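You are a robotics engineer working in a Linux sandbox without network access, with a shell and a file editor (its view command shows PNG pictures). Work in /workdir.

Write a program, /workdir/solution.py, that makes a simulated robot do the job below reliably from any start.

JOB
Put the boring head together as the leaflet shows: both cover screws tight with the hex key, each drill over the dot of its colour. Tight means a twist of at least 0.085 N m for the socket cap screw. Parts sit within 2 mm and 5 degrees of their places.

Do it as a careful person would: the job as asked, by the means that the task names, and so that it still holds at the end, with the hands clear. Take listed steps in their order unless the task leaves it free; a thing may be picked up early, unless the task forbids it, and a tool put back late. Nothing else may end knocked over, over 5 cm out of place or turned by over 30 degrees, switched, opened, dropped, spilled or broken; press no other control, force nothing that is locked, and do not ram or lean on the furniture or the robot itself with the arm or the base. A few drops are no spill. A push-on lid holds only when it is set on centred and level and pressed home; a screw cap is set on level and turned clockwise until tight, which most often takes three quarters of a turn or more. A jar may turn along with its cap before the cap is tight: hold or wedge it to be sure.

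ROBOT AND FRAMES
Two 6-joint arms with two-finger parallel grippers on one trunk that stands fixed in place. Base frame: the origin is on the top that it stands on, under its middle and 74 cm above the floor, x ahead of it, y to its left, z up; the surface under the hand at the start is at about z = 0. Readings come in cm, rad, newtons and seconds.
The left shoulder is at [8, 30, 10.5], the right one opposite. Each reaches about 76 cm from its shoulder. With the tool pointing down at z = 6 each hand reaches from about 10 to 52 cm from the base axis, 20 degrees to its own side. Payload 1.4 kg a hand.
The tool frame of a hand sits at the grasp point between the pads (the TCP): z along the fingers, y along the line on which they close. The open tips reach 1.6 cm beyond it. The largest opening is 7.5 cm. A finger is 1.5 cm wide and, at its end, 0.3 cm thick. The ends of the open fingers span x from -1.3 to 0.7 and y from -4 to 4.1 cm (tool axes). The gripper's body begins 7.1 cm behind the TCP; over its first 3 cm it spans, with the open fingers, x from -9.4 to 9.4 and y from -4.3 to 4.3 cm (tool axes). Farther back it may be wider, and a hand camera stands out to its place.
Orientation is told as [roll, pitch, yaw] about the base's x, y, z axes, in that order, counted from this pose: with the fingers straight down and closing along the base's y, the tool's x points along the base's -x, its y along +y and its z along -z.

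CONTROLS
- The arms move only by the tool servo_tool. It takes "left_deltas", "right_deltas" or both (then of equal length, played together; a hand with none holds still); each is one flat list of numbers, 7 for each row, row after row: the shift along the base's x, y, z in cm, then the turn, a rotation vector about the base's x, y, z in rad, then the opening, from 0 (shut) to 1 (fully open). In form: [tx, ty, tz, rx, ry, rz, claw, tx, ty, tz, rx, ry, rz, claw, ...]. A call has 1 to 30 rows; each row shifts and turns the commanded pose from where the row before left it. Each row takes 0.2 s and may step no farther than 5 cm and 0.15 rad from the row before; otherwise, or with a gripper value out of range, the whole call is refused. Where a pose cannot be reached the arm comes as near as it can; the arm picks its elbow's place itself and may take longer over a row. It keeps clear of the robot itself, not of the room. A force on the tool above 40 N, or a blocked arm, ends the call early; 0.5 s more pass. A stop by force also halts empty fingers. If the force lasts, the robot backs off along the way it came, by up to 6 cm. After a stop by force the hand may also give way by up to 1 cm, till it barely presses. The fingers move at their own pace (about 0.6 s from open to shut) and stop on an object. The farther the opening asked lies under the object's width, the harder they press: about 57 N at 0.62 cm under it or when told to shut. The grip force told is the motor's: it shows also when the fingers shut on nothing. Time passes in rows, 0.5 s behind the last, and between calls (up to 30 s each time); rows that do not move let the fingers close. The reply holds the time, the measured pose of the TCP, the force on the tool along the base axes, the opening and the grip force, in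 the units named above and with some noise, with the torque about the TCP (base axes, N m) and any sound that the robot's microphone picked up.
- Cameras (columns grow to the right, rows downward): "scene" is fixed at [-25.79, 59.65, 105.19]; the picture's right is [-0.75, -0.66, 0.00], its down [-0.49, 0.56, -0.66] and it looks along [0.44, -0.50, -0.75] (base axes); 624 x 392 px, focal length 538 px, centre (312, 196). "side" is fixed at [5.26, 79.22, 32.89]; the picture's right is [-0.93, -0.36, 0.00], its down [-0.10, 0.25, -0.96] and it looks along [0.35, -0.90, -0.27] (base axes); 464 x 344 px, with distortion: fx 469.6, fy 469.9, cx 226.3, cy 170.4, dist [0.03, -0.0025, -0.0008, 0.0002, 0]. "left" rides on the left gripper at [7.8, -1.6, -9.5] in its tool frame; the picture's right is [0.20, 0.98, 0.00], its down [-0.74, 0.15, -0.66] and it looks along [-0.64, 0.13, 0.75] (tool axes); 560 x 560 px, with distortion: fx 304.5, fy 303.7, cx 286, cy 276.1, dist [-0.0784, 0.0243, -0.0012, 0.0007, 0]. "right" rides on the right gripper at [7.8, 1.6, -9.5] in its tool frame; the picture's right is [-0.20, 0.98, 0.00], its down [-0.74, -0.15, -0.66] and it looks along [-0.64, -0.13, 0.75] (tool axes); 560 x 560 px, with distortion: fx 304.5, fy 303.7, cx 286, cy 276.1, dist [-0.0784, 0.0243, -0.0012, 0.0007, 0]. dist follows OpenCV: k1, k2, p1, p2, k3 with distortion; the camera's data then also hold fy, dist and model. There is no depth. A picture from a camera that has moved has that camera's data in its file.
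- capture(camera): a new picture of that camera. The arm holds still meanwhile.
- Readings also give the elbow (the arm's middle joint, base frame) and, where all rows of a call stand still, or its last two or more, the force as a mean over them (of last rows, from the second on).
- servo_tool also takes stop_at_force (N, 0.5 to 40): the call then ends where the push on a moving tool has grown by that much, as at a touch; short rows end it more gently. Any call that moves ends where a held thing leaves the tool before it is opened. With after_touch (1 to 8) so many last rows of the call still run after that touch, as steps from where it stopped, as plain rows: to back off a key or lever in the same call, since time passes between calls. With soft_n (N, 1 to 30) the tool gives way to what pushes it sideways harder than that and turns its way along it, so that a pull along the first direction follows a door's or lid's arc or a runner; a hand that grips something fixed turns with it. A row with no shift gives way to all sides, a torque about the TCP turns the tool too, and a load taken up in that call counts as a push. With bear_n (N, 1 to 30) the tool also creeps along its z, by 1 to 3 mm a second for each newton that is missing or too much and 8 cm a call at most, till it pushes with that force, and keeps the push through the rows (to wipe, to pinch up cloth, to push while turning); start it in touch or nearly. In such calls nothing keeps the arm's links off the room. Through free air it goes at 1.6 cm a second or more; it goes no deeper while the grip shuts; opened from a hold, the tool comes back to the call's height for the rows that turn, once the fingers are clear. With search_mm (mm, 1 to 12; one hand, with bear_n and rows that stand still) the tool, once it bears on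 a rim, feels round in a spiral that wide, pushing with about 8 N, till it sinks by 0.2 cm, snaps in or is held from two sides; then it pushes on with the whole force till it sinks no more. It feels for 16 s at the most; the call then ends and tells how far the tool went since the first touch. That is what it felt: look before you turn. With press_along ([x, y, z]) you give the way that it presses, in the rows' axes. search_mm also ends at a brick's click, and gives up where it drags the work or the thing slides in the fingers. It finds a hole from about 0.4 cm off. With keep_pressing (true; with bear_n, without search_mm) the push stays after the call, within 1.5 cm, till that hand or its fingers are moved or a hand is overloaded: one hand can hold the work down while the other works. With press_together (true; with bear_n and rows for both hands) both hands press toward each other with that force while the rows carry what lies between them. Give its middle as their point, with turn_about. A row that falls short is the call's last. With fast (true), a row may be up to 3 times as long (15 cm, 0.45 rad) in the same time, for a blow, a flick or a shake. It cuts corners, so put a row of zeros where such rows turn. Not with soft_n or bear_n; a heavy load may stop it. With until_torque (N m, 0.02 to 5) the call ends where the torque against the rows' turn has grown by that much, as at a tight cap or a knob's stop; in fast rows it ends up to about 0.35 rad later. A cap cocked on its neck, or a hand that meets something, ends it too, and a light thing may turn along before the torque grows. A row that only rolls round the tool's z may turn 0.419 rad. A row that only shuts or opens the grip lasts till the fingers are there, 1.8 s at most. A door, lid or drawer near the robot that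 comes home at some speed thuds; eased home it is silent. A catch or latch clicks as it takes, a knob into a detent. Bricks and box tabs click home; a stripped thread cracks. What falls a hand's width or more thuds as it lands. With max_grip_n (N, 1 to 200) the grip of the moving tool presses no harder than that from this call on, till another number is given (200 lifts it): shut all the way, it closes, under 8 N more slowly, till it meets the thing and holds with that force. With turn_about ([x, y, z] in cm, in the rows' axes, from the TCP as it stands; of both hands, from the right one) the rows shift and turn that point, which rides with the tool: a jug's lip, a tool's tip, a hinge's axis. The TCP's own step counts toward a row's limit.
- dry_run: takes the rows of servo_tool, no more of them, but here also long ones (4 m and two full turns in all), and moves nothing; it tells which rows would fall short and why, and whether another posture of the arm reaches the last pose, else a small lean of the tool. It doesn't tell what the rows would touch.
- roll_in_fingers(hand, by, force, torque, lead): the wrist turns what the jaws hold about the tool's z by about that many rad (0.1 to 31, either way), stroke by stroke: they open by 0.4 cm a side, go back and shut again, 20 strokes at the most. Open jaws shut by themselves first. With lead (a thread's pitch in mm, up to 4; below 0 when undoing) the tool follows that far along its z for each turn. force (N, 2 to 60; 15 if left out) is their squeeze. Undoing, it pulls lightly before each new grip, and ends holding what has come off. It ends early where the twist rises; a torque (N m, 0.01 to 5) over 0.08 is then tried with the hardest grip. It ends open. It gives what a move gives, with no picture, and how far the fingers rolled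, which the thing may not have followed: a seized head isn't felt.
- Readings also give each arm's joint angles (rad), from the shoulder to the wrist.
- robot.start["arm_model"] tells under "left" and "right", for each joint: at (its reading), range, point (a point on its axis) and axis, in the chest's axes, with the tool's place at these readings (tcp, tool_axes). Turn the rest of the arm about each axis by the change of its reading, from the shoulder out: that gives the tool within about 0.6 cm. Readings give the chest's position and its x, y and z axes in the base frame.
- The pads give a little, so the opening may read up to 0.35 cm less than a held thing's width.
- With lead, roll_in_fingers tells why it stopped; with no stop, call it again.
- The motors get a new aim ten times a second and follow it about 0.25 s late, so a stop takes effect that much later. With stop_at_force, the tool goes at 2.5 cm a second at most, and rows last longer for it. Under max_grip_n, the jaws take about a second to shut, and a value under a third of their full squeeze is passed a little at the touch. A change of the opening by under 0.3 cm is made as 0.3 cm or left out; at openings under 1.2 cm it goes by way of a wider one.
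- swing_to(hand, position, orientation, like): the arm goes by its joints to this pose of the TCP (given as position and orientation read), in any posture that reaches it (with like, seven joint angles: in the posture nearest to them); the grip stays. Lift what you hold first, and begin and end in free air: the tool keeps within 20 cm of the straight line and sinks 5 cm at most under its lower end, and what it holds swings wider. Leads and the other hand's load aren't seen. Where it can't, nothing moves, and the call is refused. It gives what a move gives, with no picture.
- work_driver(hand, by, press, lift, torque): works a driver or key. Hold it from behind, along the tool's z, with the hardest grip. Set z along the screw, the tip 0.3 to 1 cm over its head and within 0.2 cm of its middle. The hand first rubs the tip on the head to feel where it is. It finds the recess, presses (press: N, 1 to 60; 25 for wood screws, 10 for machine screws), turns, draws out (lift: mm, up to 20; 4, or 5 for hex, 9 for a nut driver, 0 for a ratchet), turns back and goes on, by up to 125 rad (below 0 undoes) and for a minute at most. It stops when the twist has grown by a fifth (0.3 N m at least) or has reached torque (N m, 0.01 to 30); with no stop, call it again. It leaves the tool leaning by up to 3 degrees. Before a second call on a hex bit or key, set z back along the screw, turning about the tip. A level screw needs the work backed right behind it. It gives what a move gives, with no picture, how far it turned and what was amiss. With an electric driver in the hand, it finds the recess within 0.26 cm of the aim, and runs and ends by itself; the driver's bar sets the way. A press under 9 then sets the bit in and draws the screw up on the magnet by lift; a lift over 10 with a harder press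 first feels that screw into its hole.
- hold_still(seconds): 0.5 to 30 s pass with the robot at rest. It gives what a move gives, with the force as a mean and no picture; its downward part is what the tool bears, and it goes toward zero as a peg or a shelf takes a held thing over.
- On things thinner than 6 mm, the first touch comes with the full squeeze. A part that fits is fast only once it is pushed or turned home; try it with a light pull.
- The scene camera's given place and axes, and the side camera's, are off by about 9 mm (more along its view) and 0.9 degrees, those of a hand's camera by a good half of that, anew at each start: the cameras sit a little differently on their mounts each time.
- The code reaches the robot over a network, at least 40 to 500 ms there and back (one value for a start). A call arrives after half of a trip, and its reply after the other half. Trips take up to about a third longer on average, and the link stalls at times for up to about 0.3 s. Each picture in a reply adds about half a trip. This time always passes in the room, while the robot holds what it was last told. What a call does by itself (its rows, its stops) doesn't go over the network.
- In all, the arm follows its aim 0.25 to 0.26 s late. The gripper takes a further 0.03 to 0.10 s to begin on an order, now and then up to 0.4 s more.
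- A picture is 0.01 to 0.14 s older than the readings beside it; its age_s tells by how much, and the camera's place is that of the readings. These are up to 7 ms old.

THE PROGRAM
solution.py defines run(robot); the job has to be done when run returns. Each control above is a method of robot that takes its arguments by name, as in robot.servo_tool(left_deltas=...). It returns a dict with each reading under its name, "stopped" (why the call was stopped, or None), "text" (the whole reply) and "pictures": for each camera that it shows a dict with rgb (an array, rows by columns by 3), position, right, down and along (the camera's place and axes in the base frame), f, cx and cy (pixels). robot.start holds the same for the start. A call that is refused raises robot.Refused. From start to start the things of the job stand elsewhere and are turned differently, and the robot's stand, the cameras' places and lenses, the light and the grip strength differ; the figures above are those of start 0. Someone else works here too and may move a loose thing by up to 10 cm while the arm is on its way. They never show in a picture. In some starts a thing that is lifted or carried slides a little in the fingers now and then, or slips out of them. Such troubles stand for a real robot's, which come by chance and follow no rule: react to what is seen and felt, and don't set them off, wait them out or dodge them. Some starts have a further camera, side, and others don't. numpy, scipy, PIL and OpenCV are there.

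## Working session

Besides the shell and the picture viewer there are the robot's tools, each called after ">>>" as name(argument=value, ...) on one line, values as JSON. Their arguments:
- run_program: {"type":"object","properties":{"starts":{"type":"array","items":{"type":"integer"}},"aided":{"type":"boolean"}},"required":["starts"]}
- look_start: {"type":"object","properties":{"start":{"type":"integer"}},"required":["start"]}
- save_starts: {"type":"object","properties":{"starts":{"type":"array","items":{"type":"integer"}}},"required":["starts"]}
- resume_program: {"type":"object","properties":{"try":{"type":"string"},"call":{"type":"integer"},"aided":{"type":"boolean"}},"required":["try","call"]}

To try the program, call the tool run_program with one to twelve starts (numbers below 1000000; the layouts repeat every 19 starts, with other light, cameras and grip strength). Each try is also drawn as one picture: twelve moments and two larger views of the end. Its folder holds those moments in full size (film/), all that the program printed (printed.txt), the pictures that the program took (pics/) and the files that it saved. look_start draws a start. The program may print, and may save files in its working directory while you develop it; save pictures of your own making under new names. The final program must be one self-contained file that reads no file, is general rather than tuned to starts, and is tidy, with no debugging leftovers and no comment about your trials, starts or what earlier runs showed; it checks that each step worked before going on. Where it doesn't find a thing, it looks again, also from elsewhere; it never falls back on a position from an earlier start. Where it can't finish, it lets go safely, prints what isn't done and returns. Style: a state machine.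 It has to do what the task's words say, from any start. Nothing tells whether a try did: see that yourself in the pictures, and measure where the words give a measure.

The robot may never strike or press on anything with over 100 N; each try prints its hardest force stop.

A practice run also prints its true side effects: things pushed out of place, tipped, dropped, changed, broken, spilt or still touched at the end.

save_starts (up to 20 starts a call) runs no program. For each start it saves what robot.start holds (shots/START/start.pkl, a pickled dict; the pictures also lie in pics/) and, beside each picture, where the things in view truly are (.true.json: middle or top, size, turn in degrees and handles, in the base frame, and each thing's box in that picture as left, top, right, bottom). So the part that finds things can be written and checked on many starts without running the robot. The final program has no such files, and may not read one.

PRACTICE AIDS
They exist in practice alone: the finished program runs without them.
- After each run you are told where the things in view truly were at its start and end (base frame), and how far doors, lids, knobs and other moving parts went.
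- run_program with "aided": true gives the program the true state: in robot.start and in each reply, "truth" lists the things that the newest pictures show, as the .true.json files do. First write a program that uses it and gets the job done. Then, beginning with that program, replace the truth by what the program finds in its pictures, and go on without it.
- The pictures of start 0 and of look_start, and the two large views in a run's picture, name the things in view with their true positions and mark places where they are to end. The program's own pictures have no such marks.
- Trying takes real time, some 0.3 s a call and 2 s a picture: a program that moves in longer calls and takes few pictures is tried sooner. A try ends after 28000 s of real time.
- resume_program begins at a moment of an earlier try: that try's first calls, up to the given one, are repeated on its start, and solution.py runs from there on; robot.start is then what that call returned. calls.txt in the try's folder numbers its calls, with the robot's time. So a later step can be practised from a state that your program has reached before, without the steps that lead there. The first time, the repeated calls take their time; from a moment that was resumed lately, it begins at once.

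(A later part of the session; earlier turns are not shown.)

```bash
cd /workdir && ls && ls old | tail -20 && cmp solution.py old/solution_040.py && echo same && wc -l solution.py src/* && diff -r src old/src_040
```

```text
dev
old
pics
runs
shots
solution.py
src
start0
v
mont.py
show.py
solution_034.py
solution_039.py
solution_040.py
src1
src3
src_028
src_029
src_030
src_031
src_032
src_034
src_037
src_039
src_040
stub.py
stub_chaos.py
stub_head.py
stub_key.py
same
  2538 solution.py
   118 src/a_geometry.py
   134 src/b_arm.py
   373 src/c_vision.py
   362 src/d_things.py
   140 src/e_hand.py
   216 src/f_planning.py
   507 src/g_bench.py
   230 src/h_carrying.py
   147 src/i_key.py
   317 src/j_job.py
  5082 total
diff -r src/d_things.py old/src_040/d_things.py
219c219
<     tilts=(1.4, 0.7, math.pi, 0), stopover_tilts=(1.4,),
---
>     tilts=(1.4, 0.7, math.pi), stopover_tilts=(1.4,),
diff -r src/g_bench.py old/src_040/g_bench.py
57c57
<     for level in (0, MAT_TOP, BODY_TOP + COVER_THICKNESS):
---
>     for level in (0, MAT_TOP):
80d79
<         self.levels = np.unique((self.tops.frames[:, 2, 3] + self.tops.sizes[:, 2]).round(1))
98,101c97
<         """From now on the bare faces of the head count as backdrop too. Tells which pixels show them.
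< 
<         On the cover's top a black part mirrors the metal and looks grey, so there it is told by being darker than its surroundings.
<         """
---
>         """From now on the bare faces of the head count as backdrop too. Tells which pixels show them."""
104,110c100,102
<         grid = np.moveaxis(np.mgrid[1.5:rows:3, 1.5:cols:3][::-1], 0, -1)
<         _, solid, face = (a.reshape(grid.shape[:2]) for a in known.cast(picture.eye, picture.rays(grid.reshape(-1, 2))))
< 
<         def enlarged(mask):
<             return cv2.resize(cv2.erode(mask.astype(np.uint8), np.ones((3, 3))), (cols, rows), interpolation=cv2.INTER_NEAREST)
< 
<         darker = cv2.morphologyEx(np.log(cv2.GaussianBlur(picture.rgb.max(2), (0, 0), 0.7) + 12), cv2.MORPH_BLACKHAT, np.ones((35, 35)))
---
>         rays = picture.rays(np.mgrid[1.5:rows:3, 1.5:cols:3][::-1].reshape(2, -1).T)
>         materials = known.materials[known.cast(picture.eye, rays)[1]].reshape(len(np.arange(1.5, rows, 3)), -1)
>         bare = cv2.erode(np.isin(materials, plain).astype(np.uint8), np.ones((3, 3)))
112,113c104
<         self.evidence[BLACK] = np.where(enlarged(face == 2), (4 * (darker - 0.4)).clip(-1.5, 1.5), self.evidence[BLACK])
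<         self.free = enlarged(np.isin(known.materials[solid], plain)) * (picture.sight >= FAR)
---
>         self.free = cv2.resize(bare, (cols, rows), interpolation=cv2.INTER_NEAREST) * (picture.sight >= FAR)
139,140d129
<         eye, ray, around = self.picture.eye, self.picture.rays([pixel]), 0.7 * np.vstack([np.eye(3)[:2], -np.eye(3)[:2]])
<         behind = eye[2] + ray[0, 2] * self.tops.cast(eye, ray)[0][0]    # the height of what shows there
143,148c132,136
<             height = apply(upright, kind.mark)[2]
<             for level in self.levels[self.levels + height > behind - 1]:
<                 if abs(self.tops.heights(self.picture.on_plane(pixel, height + level) + around) - level).min() < 0.06:
<                     for heading in kind.headings(tilt, 16 if kind.is_round else 40):
<                         mark = apply(rz(heading) @ upright, kind.mark)
<                         yield shift_by(self.picture.on_plane(pixel, mark[2] + level) - mark) @ rz(heading) @ upright
---
>             place = self.picture.on_plane(pixel, apply(upright, kind.mark)[2] + MAT_TOP)
>             for level in set(self.tops.heights(place + 0.7 * np.vstack([np.eye(3)[:2], -np.eye(3)[:2]])).round(1)):
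>                 for heading in kind.headings(tilt, 16 if kind.is_round else 40):
>                     mark = apply(rz(heading) @ upright, kind.mark)
>                     yield shift_by(self.picture.on_plane(pixel, mark[2] + level) - mark) @ rz(heading) @ upright
247c235
<         found += self.coloured(KINDS, missed, 0.9, 0.15, self.free > 0)
---
>         found += self.coloured(KINDS, missed, 0.9, self.free > 0)
251c239
<             found += self.coloured(fallen, fallen, 0.6, 0.03, self.include_head())
---
>             found += self.coloured(fallen, fallen, 0.6, self.include_head())
254c242
<     def coloured(self, kinds, missed, least_evidence, least_likelihood, region):
---
>     def coloured(self, kinds, missed, least, region):
257,258c245
<             mask = (self.evidence[colour] > least_evidence) & (self.picture.likelihood[colour] > least_likelihood)
<             for pixel, patch in self.blobs(mask, *limits):
---
>             for pixel, patch in self.blobs((self.evidence[colour] > least) & (self.picture.likelihood[colour] > 0.15), *limits):
```

```bash
cd /workdir && cat src/g_bench.py
```

```text
# ---------------------------------------------------------------------------
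# The bench: what is known of the things on it, kept up to date from every picture
# ---------------------------------------------------------------------------

SEARCH_X, SEARCH_Y = (-28.0, 24.0), (-54.0, 52.0)
LEAST_SUPPORT = {BLACK: 0.68, YELLOW: 0.63}     # higher than for others: shadows are black too, and the key's handle fits either way round
PARKED = {"left": np.array([1.15, -0.1, 1.75, 1.1, 0.0, 0.0]), "right": np.array([-1.15, -0.1, 1.75, 1.1, 0.0, 0.0])}
# The reach, height and lean of the tool for a look at the bench
LOOKOUTS = ((13, 17, 0.0), (20, 20, 0.25), (29, 19, 0.35), (27, 15, 0.0), (38, 15, 0.25), (46, 15, 0.45))


def is_searched(places):
    """Whether places lie on the part of the table around the mat, and not behind the leaflet."""
    x, y = places[..., 0], places[..., 1]
    return (x > SEARCH_X[0]) & (x < np.where(abs(y) < 24, 17, SEARCH_X[1])) & (y > SEARCH_Y[0]) & (y < SEARCH_Y[1])


def locate_kit(data):
    """The kit's frame in the base frame, from a picture of a fixed camera, or None."""
    picture, kit, cell, materials = Picture(data), kit_shape(HOUSING, np.eye(4)), 0.5, (MAT, WOOD, GREEN)
    ground = np.moveaxis(np.mgrid[-25:100:cell, -90:90:cell, 1.5:2], 0, -1)[:, :, 0]
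    pixels = picture.project(ground)
    seen = np.dstack([(picture.rate(pixels, m) > 0.3) & picture.shows(pixels, 0) for m in materials]).astype(np.float32)
    plan = np.moveaxis(np.mgrid[-24:24:cell, -50:50:cell, -999:-998], 0, -1)[:, :, 0]
    expected = kit.materials[kit.cast(1000 * UP, unit(plan.reshape(-1, 3)))[1]].reshape(plan.shape[:2])
    template = np.dstack([np.where(expected == m, 3.0 if m == GREEN else 1.0, -0.7) for m in materials]).astype(np.float32)
    middle, best = (plan.shape[1] / 2, plan.shape[0] / 2), (-math.inf, None)
    for yaw in np.arange(-0.45, 0.46, 0.05):
        turned = cv2.warpAffine(template, cv2.getRotationMatrix2D(middle, math.degrees(yaw), 1), plan.shape[1::-1])
        _, score, _, (col, row) = cv2.minMaxLoc(cv2.matchTemplate(seen, turned, cv2.TM_CCORR))
        best = max(best, (score, shift(*(ground[row, col] - plan[0, 0])[:2]) @ rz(yaw)), key=lambda pair: pair[0])
    T = best[1]
    fit = fit_edges(kit, T, spreads((1, 1, 0.6), (0.01, 0.01, 0.03)), T[:3, 3], picture, COVER.shape.placed(T @ COVER_STRIPS), (5, 3, 2, 1))
    return shift(*fit.pose[:2, 3]) @ rz(yaw_of(fit.pose)) if fit.support > 0.3 else None


def leaning(socket, axis):
    """The pose of the key as it stands loosely in a socket, along an axis."""
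    return socket.pose @ shift(z=socket.depth / 2) @ turn_onto(UP, axis) @ shift(z=-socket.depth / 2)


def at_rest(kind, T, spread, housing):
    """The poses of rest that a part near the pose T may be in, the nearest first, and by what twists it may differ from them."""
    tilt, heading, middle = tilt_of(T), heading_of(T), apply(T, kind.middle)
    for seat in housing.seats[kind]:
        gap = difference(T, kind.aligned(seat.pose, T))
        if norm(gap[:2]) < 0.4 and -0.8 < gap[2] < seat.depth - 0.2 and norm(gap[3:]) < 0.15:
            return [shift(z=gap[2]) @ kind.aligned(seat.pose, T)], spreads((0.05, 0.05, 0.2), 0.015)
    for socket in kind.sockets:
        if kind is KEY and tilt < 0.45 and norm(socket.pose[:3, 3] - T[:3, 3]) < 1.0:
            freedom = spreads(0.02, (0.05, 0.05, 0.15))
            freedom[:3] += np.cross(freedom[3:].T, kind.middle - UP * socket.depth / 2).T
            axes = [T[:3, 2], UP, *(rz(np.arange(0, 2 * math.pi, math.pi / 4)) @ ry(KEY_PLAY / socket.depth))[:, :3, 2]]
            return [leaning(socket, axis) @ rz(yaw_of(turn_onto(T[:3, 2], UP) @ T)) for axis in axes], freedom
        if kind.is_round and tilt < 0.2 and norm(apply(socket.pose, kind.middle) - middle) < 0.45:
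            return [socket.pose], spreads((0.08, 0.08, 0.03), 0.025)
    for level in (0, MAT_TOP, BODY_TOP + COVER_THICKNESS):
        rest = kind.nearest_rest(T, level)
        if kind is not COVER and kind.turn_between(rest, T) < 0.2 and abs(apply(rest, kind.middle)[2] - middle[2]) < 0.3:
            give = 4 if kind is KEY else 1
            return [rest], spreads((spread, spread, 0.02 * give), (0.01 * give, 0.01 * give, 0.6 * spread), rz(heading))
    return [T], spreads((spread, spread, 0.15), (0.02, 0.02, 0.08) if kind is COVER else (0.1, 0.12, 0.2), rz(heading))


def fit_resting(kind, T, spread, housing, picture, others, sigmas):
    (guesses, freedom), fits = at_rest(kind, T, spread, housing), []
    for guess in guesses:
        fits.append(fit_edges(kind.shape, guess, freedom, apply(guess, kind.middle), picture, others, sigmas))
        if fits[0].support > 0.75 or fits[0].count < 12:
            break
    return max(fits, key=lambda fit: fit.found * fit.support)


class Spotter:
    """Finds parts in a picture where the known things don't explain its colours."""

    def __init__(self, picture, housing, fixtures, parts):
        self.picture, self.housing, self.known = picture, housing, fixtures + parts
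        self.tops = Shape([solid for solid in self.known if not solid[0] and solid[3] != UNKNOWN])
        self.levels = np.unique((self.tops.frames[:, 2, 3] + self.tops.sizes[:, 2]).round(1))
        self.evidence = self.weigh([MAT, WOOD, WHITE])
        self.free = np.ones(picture.sight.shape, np.uint8)
        for solid in fixtures:
            if solid[3] == WOOD and solid[2].max() < BACKDROP_SIZE:
                self.paint(Shape([solid]).outline, 0)
                self.paint(Shape([solid]).outline * (1, 1, 0) + UP * (solid[1][2, 3] + solid[2][2]), 1, 0)
        self.cover_up([solid for solid in self.known if solid[3] not in (MAT, WOOD, UNKNOWN)])
        self.free[picture.sight < FAR] = 0

    def weigh(self, backdrop):
        """How much each pixel speaks for each material of the parts, against those that may lie behind."""
        likelihood = self.picture.likelihood
        behind = likelihood[backdrop].max(0) + 0.03
        return {m: np.log((likelihood[m] + 0.03) / behind).clip(-0.4 if m in (STEEL, HOLE) else -1.5, 1.5)
                for m in (BRASS, RED, BLACK, YELLOW, STEEL, HOLE)}

    def include_head(self):
        """From now on the bare faces of the head count as backdrop too. Tells which pixels show them.

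        On the cover's top a black part mirrors the metal and looks grey, so there it is told by being darker than its surroundings.
        """
        picture, known, plain = self.picture, Shape(self.known), [MAT, WOOD, WHITE, STEEL, GREEN]
        rows, cols = self.free.shape
        grid = np.moveaxis(np.mgrid[1.5:rows:3, 1.5:cols:3][::-1], 0, -1)
        _, solid, face = (a.reshape(grid.shape[:2]) for a in known.cast(picture.eye, picture.rays(grid.reshape(-1, 2))))

        def enlarged(mask):
            return cv2.resize(cv2.erode(mask.astype(np.uint8), np.ones((3, 3))), (cols, rows), interpolation=cv2.INTER_NEAREST)

        darker = cv2.morphologyEx(np.log(cv2.GaussianBlur(picture.rgb.max(2), (0, 0), 0.7) + 12), cv2.MORPH_BLACKHAT, np.ones((35, 35)))
        was_free, self.evidence = self.free, self.weigh(plain)
        self.evidence[BLACK] = np.where(enlarged(face == 2), (4 * (darker - 0.4)).clip(-1.5, 1.5), self.evidence[BLACK])
        self.free = enlarged(np.isin(known.materials[solid], plain)) * (picture.sight >= FAR)
        return self.free > was_free

    def paint(self, points, value, rim=4):
        points = points[apply(inv(self.picture.pose), points)[:, 2] > 1]
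        if len(points):
            hull = cv2.convexHull(np.rint(self.picture.project(points)).astype(np.int32))
            cv2.fillConvexPoly(self.free, hull, value)
            cv2.polylines(self.free, [hull], True, 0, max(rim, 1))

    def cover_up(self, solids):
        for solid in solids:
            self.paint(Shape([solid]).outline, 0)

    def blobs(self, mask, least, most, height=3.5):
        """The middles and masks of the unexplained patches on the bench whose area is within limits, the largest first."""
        mask = cv2.morphologyEx(mask.astype(np.uint8) * self.free, cv2.MORPH_CLOSE, np.ones((3, 3)))
        _, labels, stats, centres = cv2.connectedComponentsWithStats(mask)
        places = self.picture.on_plane(centres[1:], height)
        distances = norm(places - self.picture.eye)
        areas = stats[1:, cv2.CC_STAT_AREA] * (distances / self.picture.f) ** 2
        good = (areas > least) & (areas < most) & (distances < 55) & is_searched(places)
        return [(centres[k + 1], labels == k + 1) for k in np.argsort(-areas * good)[:12] if good[k]]

    def resting(self, kind, pixel):
        """The poses on a top in which a part would show its colour at a pixel."""
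        eye, ray, around = self.picture.eye, self.picture.rays([pixel]), 0.7 * np.vstack([np.eye(3)[:2], -np.eye(3)[:2]])
        behind = eye[2] + ray[0, 2] * self.tops.cast(eye, ray)[0][0]    # the height of what shows there
        for tilt in kind.tilts:
            upright = kind.resting(tilt, 0, (0, 0, 0))
            height = apply(upright, kind.mark)[2]
            for level in self.levels[self.levels + height > behind - 1]:
                if abs(self.tops.heights(self.picture.on_plane(pixel, height + level) + around) - level).min() < 0.06:
                    for heading in kind.headings(tilt, 16 if kind.is_round else 40):
                        mark = apply(rz(heading) @ upright, kind.mark)
                        yield shift_by(self.picture.on_plane(pixel, mark[2] + level) - mark) @ rz(heading) @ upright
        for socket in kind.sockets * (kind is KEY):
            axis = self.picture.on_plane(pixel, apply(socket.pose, kind.mark)[2]) - socket.pose[:3, 3]
            if angle(axis, UP) < 0.45:
                for T in (socket.pose, leaning(socket, axis)):
                    yield from T @ rz(np.arange(0, math.pi, math.pi / 12))

    def propped(self, kind, pixel):
        """The same for a part that leans on something: turned any way, and as far back as there is room for it."""
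        known, eye, ray = Shape(self.known), self.picture.eye, self.picture.rays([pixel])
        depths = known.cast(eye, ray)[0] - np.arange(0, 7, 0.25)
        turns = rz(np.arange(0, 2 * math.pi, math.pi / 8))[:, None] @ ry(np.arange(0.35, 3, 0.35))
        spins = rz(np.array([0] if kind.is_round else [0, math.pi / 2]))[:, None, None]
        poses = shift_by(eye + depths[:, None] * ray) @ (turns @ spins).reshape(-1, 1, 4, 4) @ shift_by(-kind.mark)
        has_room = known.distance(apply(poses, kind.shape.skin), 0.2).min(-1) > -0.08
        return [row[free.argmax()] for row, free in zip(poses, has_room) if free.any() and depths[0] < 36]

    def rate(self, kind, T, play):
        """How much of the picture a part explains at the best of a few small shifts, and that pose.

        It is 0 unless the part shows its colour and what is around it doesn't.
        """
        picture, shape = self.picture, Shape(kind.shape.placed(T))
        pixels = picture.project(apply(T, kind.shape.outline))
        if picture.shows(pixels, FAR / 2).mean() < 0.8:
            return 0.0, T
        spacing = max(1.2, math.sqrt(np.prod(np.ptp(pixels, axis=0)) / 400))
        low, high = pixels.min(0) - 4 * spacing, pixels.max(0) + 4 * spacing
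        grid = np.moveaxis(np.mgrid[low[0]:high[0]:spacing, low[1]:high[1]:spacing], 0, -1)
        materials = shape.materials[shape.cast(picture.eye, picture.rays(grid.reshape(-1, 2)))[1]].reshape(grid.shape[:2])
        inside = (materials != UNKNOWN).astype(np.uint8)
        around = grid[cv2.dilate(inside, np.ones((7, 7))) > cv2.dilate(inside, np.ones((3, 3)))]
        grid, materials = grid[inside > 0], materials[inside > 0]
        shifts = np.mgrid[-3:4, -3:4, 0:1].reshape(3, -1).T * play / 3
        moves = picture.project(apply(T, kind.middle) + shifts) - picture.project(apply(T, kind.middle))
        votes = np.zeros((len(moves), len(grid)))
        for material in set(materials):
            where = picture.index(grid[materials == material] + moves[:, None])
            votes[:, materials == material] = self.evidence[material][where] * self.free[where]
        best, where = votes.sum(1).argmax(), picture.index(around + moves[votes.sum(1).argmax()])
        shown = votes[best, materials == kind.colour].sum() > 0.45 * (materials == kind.colour).sum()
        alone = (self.evidence[kind.colour][where] > 0.3)[self.free[where] > 0].sum() < 0.2 * self.free[where].sum()
        return shown * alone * votes[best].sum() * spacing ** 2, shift_by(shifts[best]) @ T

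    def confirm(self, rated, spread):
        """The part whose edges and colours fit best, out of rows of score, pose and kind; or None."""
        best, best_merit = None, 0
        rated = sorted(rated, key=lambda row: -row[0])
        for rank, (score, T, kind) in enumerate(rated):
            if score > 0.75 * rated[0][0] > 0 and rank < (8 if kind is KEY else 4):
                fit = self.fit(kind, T, spread)
                merit = fit.support ** (3 if kind is KEY else 1) * score * (1.15 if abs(tilt_of(fit.pose) - kind.tilts[0]) < 0.3 else 1)
                is_in_socket = spread < 0.2 or (kind is KEY and tilt_of(fit.pose) < 0.5)
                has_room = is_in_socket or Shape(self.known).distance(apply(fit.pose, kind.shape.skin), 1).min() > -0.25
                is_clear = fit.is_good and fit.count >= 20 and fit.support > LEAST_SUPPORT.get(kind.colour, 0.58)
                if is_clear and fit.strain < 4 and has_room and is_searched(apply(fit.pose, kind.middle)) and merit > best_merit:
                    best, best_merit = Part(kind, fit.pose), merit
        return best and self.accept(best)

    def fit(self, kind, T, spread):
        """The colours tell little of where the key's thin shaft is, so its edges are also sought farther off."""
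        fit = fit_resting(kind, T, spread, self.housing, self.picture, self.known, (3, 1.5, 1))
        if kind is not KEY or (fit.support > 0.75 and fit.strain < 4):
            return fit
        T = fit_edges(kind.shape, T, spreads(0.4, 0.15), apply(T, kind.mark), self.picture, self.known, (10, 6, 3, 1.5)).pose
        refit = fit_resting(kind, T, spread, self.housing, self.picture, self.known, (3, 1.5, 1))
        return max(fit, refit, key=lambda fit: fit.support * (fit.strain < 4))

    def accept(self, part):
        part.update(part.pose, norm(part.middle - self.picture.eye), self.housing)
        self.known = self.known + part.solids
        self.cover_up(part.solids)
        return part

    def find_cover(self):
        """Tries the places where the cover may have been let go of, and large patches of bare metal."""
        picture, seat, fits = self.picture, self.housing.seats[COVER][0], []
        guesses = [COVER_STRIPS, seat.pose, shift(z=seat.depth) @ seat.pose]
        is_metal = picture.likelihood[[STEEL, WHITE]].max(0) > 0.1 + picture.likelihood[[MAT, WOOD]].max(0)
        ground = picture.on_plane(np.moveaxis(np.indices(is_metal.shape)[::-1], 0, -1), 2.5)
< truncated lines 228-252 >
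...und if part]

    def coloured(self, kinds, missed, least_evidence, least_likelihood, region):
        """The parts that fit the patches of their colours which reach into a region."""
        for colour, *limits in ((BRASS, 0.25, 30), (YELLOW, 1.5, 45, 7.0), (RED, 0.25, 30), (BLACK, 0.25, 30)):
            mask = (self.evidence[colour] > least_evidence) & (self.picture.likelihood[colour] > least_likelihood)
            for pixel, patch in self.blobs(mask, *limits):
                for guesses, tried in ((self.resting, kinds), (self.propped, missed)):
                    if self.free[patch].mean() > 0.5 and region[patch].mean() > 0.2:
                        yield self.confirm([(*self.rate(kind, T, 0.3 * kind.grips[0].width + 0.2), kind) for kind in tried
                                            if kind.colour == colour for T in guesses(kind, pixel)], 0.25)


class Bench:
    """The two hands, the housing and the parts that have been seen, and where it is still worth looking for others."""

    def __init__(self, robot, kit_in_base):
        self.hands = [Hand(robot, name, kit_in_base) for name in ("left", "right")]
        self.surroundings = LEAFLET + Shape(ROBOT_FEET).placed(inv(kit_in_base))
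        self.housing = Housing()
        self.parts = [Part(COVER, COVER_STRIPS)]
        self.midway = inv(kit_in_base)[1, 3]    # the y between the two arms
        self.redness = np.zeros(len(DOTS))
        self.surveyed = False
        self.handled = set()        # the kinds of which a part has been gripped
        self.empty_grasps = []      # where the fingers have shut on nothing
        self.sample = Picture(robot.start["pictures"]["left"])      # stands for pictures that are not taken yet
        self.sample.pose = self.hands[0].calibration.mount
        hide_behind_gripper(self.sample, FULL_OPENING)
        self.cells = np.mgrid[SEARCH_X[0]:SEARCH_X[1]:2, SEARCH_Y[0]:SEARCH_Y[1]:2].reshape(2, -1).T
        self.cells = np.c_[self.cells, Shape(BOARD.solids + HOUSING.solids + self.solids()).heights(self.cells) + 0.4]
        self.unseen = np.zeros(len(self.cells))     # how much it is worth to look at each cell
        self.suspect_everywhere()

    @property
    def fixtures(self):
        return BOARD.solids + self.housing.solids + self.surroundings

    @property
    def holder(self):
        return next((hand for hand in self.hands if hand.held), None)

    @property
    def unread_dots(self):
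        return (abs(self.redness) < 1.0) | ((self.redness > 0).sum() != RED_DRILL.count)

    def loose(self, kind):
        return [part for part in self.parts if part.kind is kind and not part.seat]

    def seated(self, seat):
        return next((part for part in self.parts if part.seat is seat), None)

    def lacks(self, kind):
        parts = self.parts + [hand.held for hand in self.hands if hand.held]
        return sum(part.kind is kind for part in parts) < kind.count

    def is_fast(self, part):
        """Whether a seated part is kept in its place by its thread or by later parts."""
        later = {SPINDLE: COVER, COVER: SCREW}.get(part.kind)
        return part.tight or (part.seat and any(other.kind is later and other.seat for other in self.parts))

    def in_the_way(self, kind, place):
        """The loose parts that lie where a part has to go down into a place."""
        points = apply(shift(z=np.linspace(0, place.depth + 1, 5)) @ place.pose, kind.shape.outline)
        return [part for part in self.parts if not part.seat and Shape(part.solids).distance(points, 1).min() < 0.15]

    def solids(self, without=()):
        return [solid for part in self.parts if part not in without for solid in part.solids]

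    def room(self, without=()):
        """Everything that a hand has to keep off. Loose parts get a skin, as they tip over at a touch."""
        solids = self.fixtures + ([] if self.surveyed else [box((-20, 17), (-45, 45), (0, 10.5), UNKNOWN)])
        for part in self.parts:
            if part not in without:
                solids += [(is_round, frame, size + (0 if part.seat else 0.25), material)
                           for is_round, frame, size, material in part.solids if size.min() > 0.02]
        return Shape(solids)

    def stopovers(self, part):
        """Places at which a part can be left for a while: free sockets, and free spots of the mat."""
        kind, others = part.kind, Shape(self.solids([part]))
        for socket in kind.sockets:
            if others.distance(socket.pose[:3, 3] + UP * 1.5, 1) > 0.9:
                for yaw in np.arange(0, math.pi, math.pi / 6) if kind is KEY else (0,):
                    yield Place(socket.pose @ rz(yaw), socket.depth)
        for spot, space in self.free_spots(part, self.midway + np.array([-16, -8, 0, 8, 16])):
            for tilt in kind.stopover_tilts * (space > (2.5 if kind.is_round else 5)):
                for heading in kind.headings(tilt, 8):
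                    yield Place(kind.resting(tilt, heading, spot))

    def free_spots(self, part, ys):
        """For each y, a spot near it on the near half of the mat that has room for a part, and how much room that is."""
        spots = np.mgrid[MAT_X[0] + 3:0, MAT_Y[0] + 3:MAT_Y[1] - 3, 2:3].reshape(3, -1).T
        things = Shape([solid for solid in self.room([part]).solids if solid[2].max() < 30])
        space = things.distance(spots, 8)
        for y in ys:
            best = (np.minimum(space, 4.5 if part.kind.is_round else 8) - 0.15 * abs(spots[:, 1] - y)).argmax()
            yield (*spots[best, :2], MAT_TOP), float(space[best])

    def travel(self, hand, goal):
        """Takes a hand to joint angles by a clear way, after parking the other one."""
        for other in self.hands:
            if other is not hand:
                self.park(other)
        self.follow(hand, find_route(self.room(), hand, goal))

    def park(self, hand):
        if abs(hand.joints - PARKED[hand.name]).max() > 0.15:
            self.follow(hand, find_route(self.room(), hand, PARKED[hand.name]))

    def follow(self, hand, path):
        """The last stretch is a call of its own where it leads close to things: it starts from where the arm truly got."""
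        gone = sweep(path)
        tight = clearance(self.room(), hand, path[-1:], hand.balls())[0] < BERTH
        for leg in np.split(path[1:], [np.searchsorted(gone[1:], gone[-1] - 3.5)] if tight else []):
            if len(leg) and hand.drive(leg):
                raise Trouble(f"the {hand.name} hand met something on its way")

    def look(self, hand, is_touching=False):
        """Takes a picture and finds the camera's pose from the kit. An arm that touches something bends, so nothing is learnt from it."""
        picture, calibration = hand.capture(), hand.calibration
        expected = picture.pose = hand.pose @ calibration.mount
        covariance = calibration.uncertainty(hand.joints, hand.ways) + is_touching * spreads(0.05, 0.003) ** 2
        doubt = math.sqrt(np.trace(covariance[3:, 3:])) * picture.f
        built_in = [part for part in self.parts if self.is_fast(part) and part.kind is not SCREW]
        head = Shape(HOUSING.solids + [solid for part in built_in for solid in part.kind.shape.placed(part.seat.offset)])
        kit, others = kit_shape(head, self.housing.pose), self.surroundings + self.solids(built_in)
        if hand.held:
            others += hand.held.kind.shape.placed(hand.pose @ hand.held.pose)
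        if doubt > 6:
            T = fit_colours(kit, np.eye(4), np.linalg.cholesky(covariance), picture.eye, picture, others)
            picture.pose = inv(T) @ picture.pose

        def fit_camera(shape, hiding=()):
            return fit_edges(shape, np.eye(4), 2.5 * np.linalg.cholesky(covariance), picture.eye, picture, others + list(hiding),
                             (6, 3, 2, 1) if doubt > 2 else (2.5, 1.5, 1))

        fit = fit_camera(kit)
        if doubt <= 6 and self.surveyed:
            pose = self.find_housing(picture, head, fit_camera(BOARD, head.placed(self.housing.pose)), others)
            if abs(apply(pose, DOTS) - apply(self.housing.pose, DOTS)).max() > 0.05:
                slid = fit_camera(kit_shape(head, pose))
                if slid.support > fit.support + 0.016:
                    fit = slid
                    self.move_housing(pose)
        picture.trusted = doubt < 4 and fit.count <= 200
        if fit.support > 0.55 and fit.count > (300 if doubt > 6 else 60):
            picture.pose, picture.trusted = inv(fit.pose) @ picture.pose, True
            if not is_touching:
                calibration.learn(hand.joints, hand.ways, picture.pose, fit.covariance)
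        else:
            picture.pose = expected
        return picture

    def find_housing(self, picture, head, board, others):
        """The pose of the head, given the board's fit to a picture. Where it doesn't show well, its pose as it was."""
        eye, others, guess = picture.eye, BOARD.placed(board.pose) + others, board.pose @ self.housing.pose
        slides = self.housing.slides(eye)
        freedom = np.c_[slides, np.linalg.cholesky(board.covariance)]
        fit = fit_edges(head, guess, freedom, eye, picture, others, (8, 4, 2, 1))
        if fit.is_bad and fit.count > 150:
            guess = fit_colours(head, guess, 12 * slides, eye, picture, BOARD.solids)
            fit = fit_edges(head, guess, freedom, eye, picture, BOARD.solids, (8, 4, 2, 1))
        if fit.count < 150 or fit.support < 0.6 or np.trace(fit.doubts[:3, :3]) > 0.24 ** 2:
            return self.housing.pose
        pose = twisted(inv(board.pose) @ guess, slides @ fit.amounts[:3], eye)
        return shift(*pose[:2, 3]) @ rz(yaw_of(pose))

    def move_housing(self, pose):
        for part in self.parts:
            if part.seat:
                part.pose = pose @ inv(self.housing.pose) @ part.pose
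        self.housing.pose = pose

    def take_stock(self, picture, in_hand=()):
        """Follows the parts that a picture should show, forgets those that are gone and adds new ones."""
        if not picture.trusted:
            return
        fixtures, doubted = self.fixtures + list(in_hand), {}
        for part in [part for part in self.parts if not self.is_fast(part)]:
            distance = norm(part.middle - picture.eye)
            fit = fit_resting(part.kind, part.pose, 0.4, self.housing, picture, fixtures + self.solids([part]), (4, 2, 1))
            if part.seat:
                part.doubts = part.doubts + 1 if fit.is_bad and distance < 25 else part.doubts * (not fit.is_good)
                if part.doubts >= 3:
                    part.seat, doubted[part] = None, False
            elif fit.is_good and distance < max(part.seen_from * 1.1, 20):
                part.update(fit.pose, distance, self.housing)
            elif fit.count >= 20 and not fit.is_good:
                doubted[part] = fit.is_bad and distance < 40
        sure = [solid for part in self.parts if part not in doubted for solid in part.solids]
        missed = [kind for kind in KINDS if (self.surveyed and self.lacks(kind)) or any(part.kind is kind for part in doubted)]
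        for found in Spotter(picture, self.housing, fixtures, sure).parts(missed, self.handled):
            same = [part for part in doubted if part.kind.colour == found.kind.colour and norm(part.middle - found.middle) < 2.2]
            is_real = sum(norm(place - found.middle) < 0.7 for place in self.empty_grasps) < 2
            if is_real and all(doubted[part] or found.seen_from < 1.3 * part.seen_from for part in same):
                doubted.update((part, True) for part in same)
                self.parts.append(found)
        for part in [part for part, gone in doubted.items() if gone]:
            self.parts.remove(part)
            self.suspect(part.middle)
        scene = Shape(fixtures + self.solids())
        clear = self.in_sight(picture, scene, self.cells)
        framed = picture.shows(picture.project(self.cells), FAR / 2)
        self.unseen *= 1 - np.where(clear, 0.85, 0.3 * framed) * self.view_quality(picture, self.cells)
        clear = self.dots_in_sight(picture, scene)
        pixels = picture.project(apply(self.housing.pose, DOTS[clear]))
        self.redness[clear] += picture.rate(pixels, RED) - picture.rate(pixels, BLACK)

    def suspect(self, place):
        """Makes the cells around a place worth a look again, as a part has got away from there."""
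        self.unseen = np.maximum(self.unseen, 3 * np.exp(-norm(self.cells[:, :2] - place[:2]) / 7) * is_searched(self.cells))

    def suspect_everywhere(self):
        off_mat = np.maximum(abs(self.cells[:, :2] - (0, np.mean(MAT_Y))) - (MAT_X[1], np.ptp(MAT_Y) / 2), 0)
        likely = np.exp(-norm(off_mat) / 4) * is_searched(self.cells) * np.where(self.cells[:, 2] > 1.5, 0.4, 1)
        self.unseen = np.maximum(self.unseen, likely)

    @staticmethod
    def in_sight(picture, scene, points):
        distance = norm(points - picture.eye)
        return picture.shows(picture.project(points), distance) & (scene.cast(picture.eye, unit(points - picture.eye))[0] > distance - 0.1)

    def dots_in_sight(self, picture, scene):
        dots = apply(self.housing.pose, DOTS)
        return self.in_sight(picture, scene, dots) & (unit(picture.eye - dots)[:, 0] < -0.25) & (norm(picture.eye - dots) < 45)

    @staticmethod
    def view_quality(picture, points):
        toward = picture.eye - points
        return np.interp(norm(toward), (35, 55), (1, 0)) * np.interp(unit(toward)[:, 2], (0.35, 0.6), (0, 1))

    def worth_for_search(self, picture):
        return self.unseen @ (self.view_quality(picture, self.cells) * picture.shows(picture.project(self.cells), FAR / 2))

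    def worth_for_dots(self, picture):
        return (self.dots_in_sight(picture, Shape(self.solids())) & self.unread_dots).sum()

    def worth_for_check(self, picture):
        middles = np.array([part.middle for part in self.parts if not self.is_fast(part)])
        return np.interp(norm(middles - picture.eye), (23, 26), (1, 0)) @ picture.shows(picture.project(middles), FAR / 2)

    def best_lookout(self, hands, worth):
        """The hand and the joint angles of the view that is worth most, for the least travel."""
        room, views = self.room(), []
        poses = np.array([rz(azimuth) @ shift(reach, 0, height - 10.5) @ ry(-lean) @ rz(roll) @ DOWN for reach, height, lean in LOOKOUTS
                          for azimuth in np.arange(-1.2, 1.21, 0.3) for roll in (-0.7, 0, 0.7)])
        for hand in hands:
            joints = inverse(poses)
            joints = joints[(joint_margin(joints) > JOINT_RESERVE) & (clearance(room, hand, joints, hand.balls()) >= BERTH - 0.2)]
            for q, T in zip(joints, hand.calibration.tool(joints)):
                self.sample.pose, travel = T @ hand.calibration.mount, abs(q - hand.joints).max()
                views.append((worth(self.sample) * (travel > 0.2) / (3 + travel), hand, q))
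        return max(views, key=lambda view: view[0])[1:]
```

```bash
cd /workdir && cat dev/screwfind.py; echo ------; cat /tmp/a.py; echo ------; cat dev/headfind.py; sed -n 222,256p src/g_bench.py
```

```text
import os
from stock import *
if os.environ.get('T0'): SCREW.tilts=(1.4,0.7,math.pi,0)
tot=dict(ok=0,wrong=0,false=0,miss=0,okH=0,wrongH=0,missH=0); t=0;n=0
for run in sys.argv[2:]:
    out=[]
    for p,d in looks(run,range(3,140,int(sys.argv[1]))):
        if not p.trusted or d['held']: continue
        true=[q for q in d['truth'] if q.kind is SCREW and not (abs(q.middle[0])<0.6 and abs(abs(q.middle[1])-11.2)<0.5 and q.middle[2]<5.3)]
        keep=[o for o in d['parts'] if o.kind is not SCREW or o.seat or (any(q.middle[2]>4.5 for q in true) and o.middle[2]<2.5)]
        true=[q for q in true if not any(o.kind is SCREW and norm(o.middle-q.middle)<2 for o in keep)]
        scene=Shape(d['fixtures']+[s for o in keep for s in o.solids])
        vis=[q for q in true if norm(q.middle-p.eye)<32 and Bench.in_sight(p,scene,q.middle[None]+UP*0.1)[0]]
        if not vis: continue
        t0=time.time(); F=[q for q in Spotter(p,d['H'],d['fixtures'],[s for o in keep for s in o.solids]).parts([SCREW],{SCREW}) if q.kind is SCREW]; t+=time.time()-t0; n+=1
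        for q in F:
            c=min(true,key=lambda c:norm(c.middle-q.middle))
            if norm(c.middle-q.middle)>2: tot['false']+=1; out.append(f"p{d['npic']} FALSE {pm(q)}")
            elif c in vis:
                good=norm(c.middle-q.middle)<0.45 and abs(math.sin(tilt_of(c.pose))-math.sin(tilt_of(q.pose)))<0.15
                tot[('ok' if good else 'wrong')+'H'*int(c.middle[2]>4.5)]+=1
                if not good: out.append(f"p{d['npic']} {pm(q)}!={pm(c)[5:]}")
        for c in vis:
            if not any(norm(c.middle-q.middle)<2 for q in F): tot['miss'+'H'*int(c.middle[2]>4.5)]+=1; out.append(f"p{d['npic']} miss{pm(c)[5:]}")
    if os.environ.get('V'): print(run,' | '.join(out),flush=True)
print(tot,n,f'{t/n:.2f}s')
------
from stock import *
ims=[]
for arg in sys.argv[1:]:
  run,ps=arg.split(':')
  for p,d in looks(run,list(map(int,ps.split(',')))):
    sp=Spotter(p,d['H'],d['fixtures'],[s for o in d['parts'] if o.kind is not SCREW or o.seat or o.middle[2]<2.5 for s in o.solids]); sp.parts([])
    region=sp.include_head()
    tr=[t for t in d['truth'] if t.kind is SCREW and t.middle[2]>5.2][0]
    f=sp.fit(SCREW,tr.pose,0.25)
    print(d['npic'],pm(tr),f'd{norm(tr.middle-p.eye):.0f} rate {sp.rate(SCREW,tr.pose,0.5)[0]:.0f} s{f.support:.2f} n{f.count} st{f.strain:.1f}',ph(f.pose))
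    mask=(sp.evidence[BLACK]>0.6)&(p.likelihood[BLACK]>0.03); c=p.project(tr.middle)
    for pixel,patch in sp.blobs(mask,0.25,30):
        if norm(pixel-c)>40: continue
        print(' blob',pixel-c,patch.sum(),f'{sp.free[patch].mean():.2f} {region[patch].mean():.2f}')
        R=sorted([sp.rate(SCREW,T,0.5) for T in sp.resting(SCREW,pixel)],key=lambda r:-r[0])
        for k,(s,T) in enumerate(R):
            if s>0 and (k<4 or tilt_of(T)<0.1):
                f=sp.fit(SCREW,T,0.25); print('   ',k,f'{s:.0f}',ph(T),'->',ph(f.pose),f's{f.support:.2f} n{f.count} st{f.strain:.1f} room{Shape(sp.known).distance(apply(f.pose,SCREW.shape.skin),1).min():.2f}')
    c=c.astype(int).clip(50,560); sl=np.s_[c[1]-50:c[1]+50,c[0]-50:c[0]+50]
    a=p.rgb[...,::-1].astype(np.uint8); b=np.dstack([mask*255,sp.free*120,mask*sp.free*255]).astype(np.uint8)
    ims.append(np.vstack([cv2.resize(x[sl],(220,220),interpolation=cv2.INTER_NEAREST) for x in (a,b)]))
cv2.imwrite('../v/m.png',np.hstack(ims))
------
from stock import *
step=int(sys.argv[1]); ALL=[k for k in KINDS if k is not COVER]
for run in sys.argv[2:]:
    out=[];n=0;t=0
    for p,d in looks(run,range(3,400,step)):
        if not p.trusted or d['held']: continue
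        sp=Spotter(p,d['H'],d['fixtures'],[s for o in d['parts'] for s in o.solids]); sp.parts([])
        t0=time.time(); F=[q for q in sp.coloured(ALL,ALL,0.6,0.03,sp.include_head()) if q]; t+=time.time()-t0; n+=1
        out+=[f"p{d['npic']} {pm(q)} d{q.seen_from:.0f}" for q in F]
    print(run,n,f'{t/n:.1f}s',' | '.join(out),flush=True)
    def find_cover(self):
        """Tries the places where the cover may have been let go of, and large patches of bare metal."""
        picture, seat, fits = self.picture, self.housing.seats[COVER][0], []
        guesses = [COVER_STRIPS, seat.pose, shift(z=seat.depth) @ seat.pose]
        is_metal = picture.likelihood[[STEEL, WHITE]].max(0) > 0.1 + picture.likelihood[[MAT, WOOD]].max(0)
        ground = picture.on_plane(np.moveaxis(np.indices(is_metal.shape)[::-1], 0, -1), 2.5)
        for _, patch in self.blobs(is_metal & is_searched(ground), 15, 250)[:3]:
            middle, sides, turn = cv2.minAreaRect(ground[patch][:, :2].astype(np.float32))
            guesses.append(shift(*middle, 1.7) @ rz(math.radians(turn + 90 * (sides[0] > sides[1]))))
        for T in guesses:
            middle = apply(T, COVER.middle)
            freedom = np.c_[spreads((1, 2.5, 0.3), (0.05, 0.25, 0.08), T), np.r_[2.5 * unit(picture.eye - middle), 0, 0, 0]]
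            for start in (T, fit_colours(COVER.shape, T, freedom, middle, picture, self.known)):
                fits.append(fit_edges(COVER.shape, start, freedom / 3, middle, picture, self.known, (6, 3, 1.5, 1)))
        fits = [fit for fit in fits if fit.count > 120 and fit.support > 0.68
                and Shape(self.known).distance(apply(fit.pose, COVER.shape.outline), 1).min() > -0.4]
        return fits and self.accept(Part(COVER, max(fits, key=lambda fit: fit.found * fit.support ** 2).pose))

    def parts(self, missed, handled=()):
        """The parts that show anew. A missed part may have fallen against something, and onto the head if it has been handled."""
        found = [self.find_cover()] if COVER in missed else []
        found += [self.confirm([(*self.rate(kind, socket.pose, 0.15), kind)], 0.1)
                  for kind in KINDS if kind.is_round for socket in kind.sockets
                  if norm(socket.pose[:3, 3] - self.picture.eye) < 50
                  and abs(Shape(self.known).distance(apply(socket.pose, kind.middle + UP * 0.7), 1)) > 0.5]
        found += self.coloured(KINDS, missed, 0.9, 0.15, self.free > 0)
        seen = {part.kind for part in found if part}
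        fallen = [kind for kind in missed if kind in handled and kind is not COVER and kind not in seen]
        if fallen:
            found += self.coloured(fallen, fallen, 0.6, 0.03, self.include_head())
        return [part for part in found if part]

    def coloured(self, kinds, missed, least_evidence, least_likelihood, region):
        """The parts that fit the patches of their colours which reach into a region."""
        for colour, *limits in ((BRASS, 0.25, 30), (YELLOW, 1.5, 45, 7.0), (RED, 0.25, 30), (BLACK, 0.25, 30)):
```

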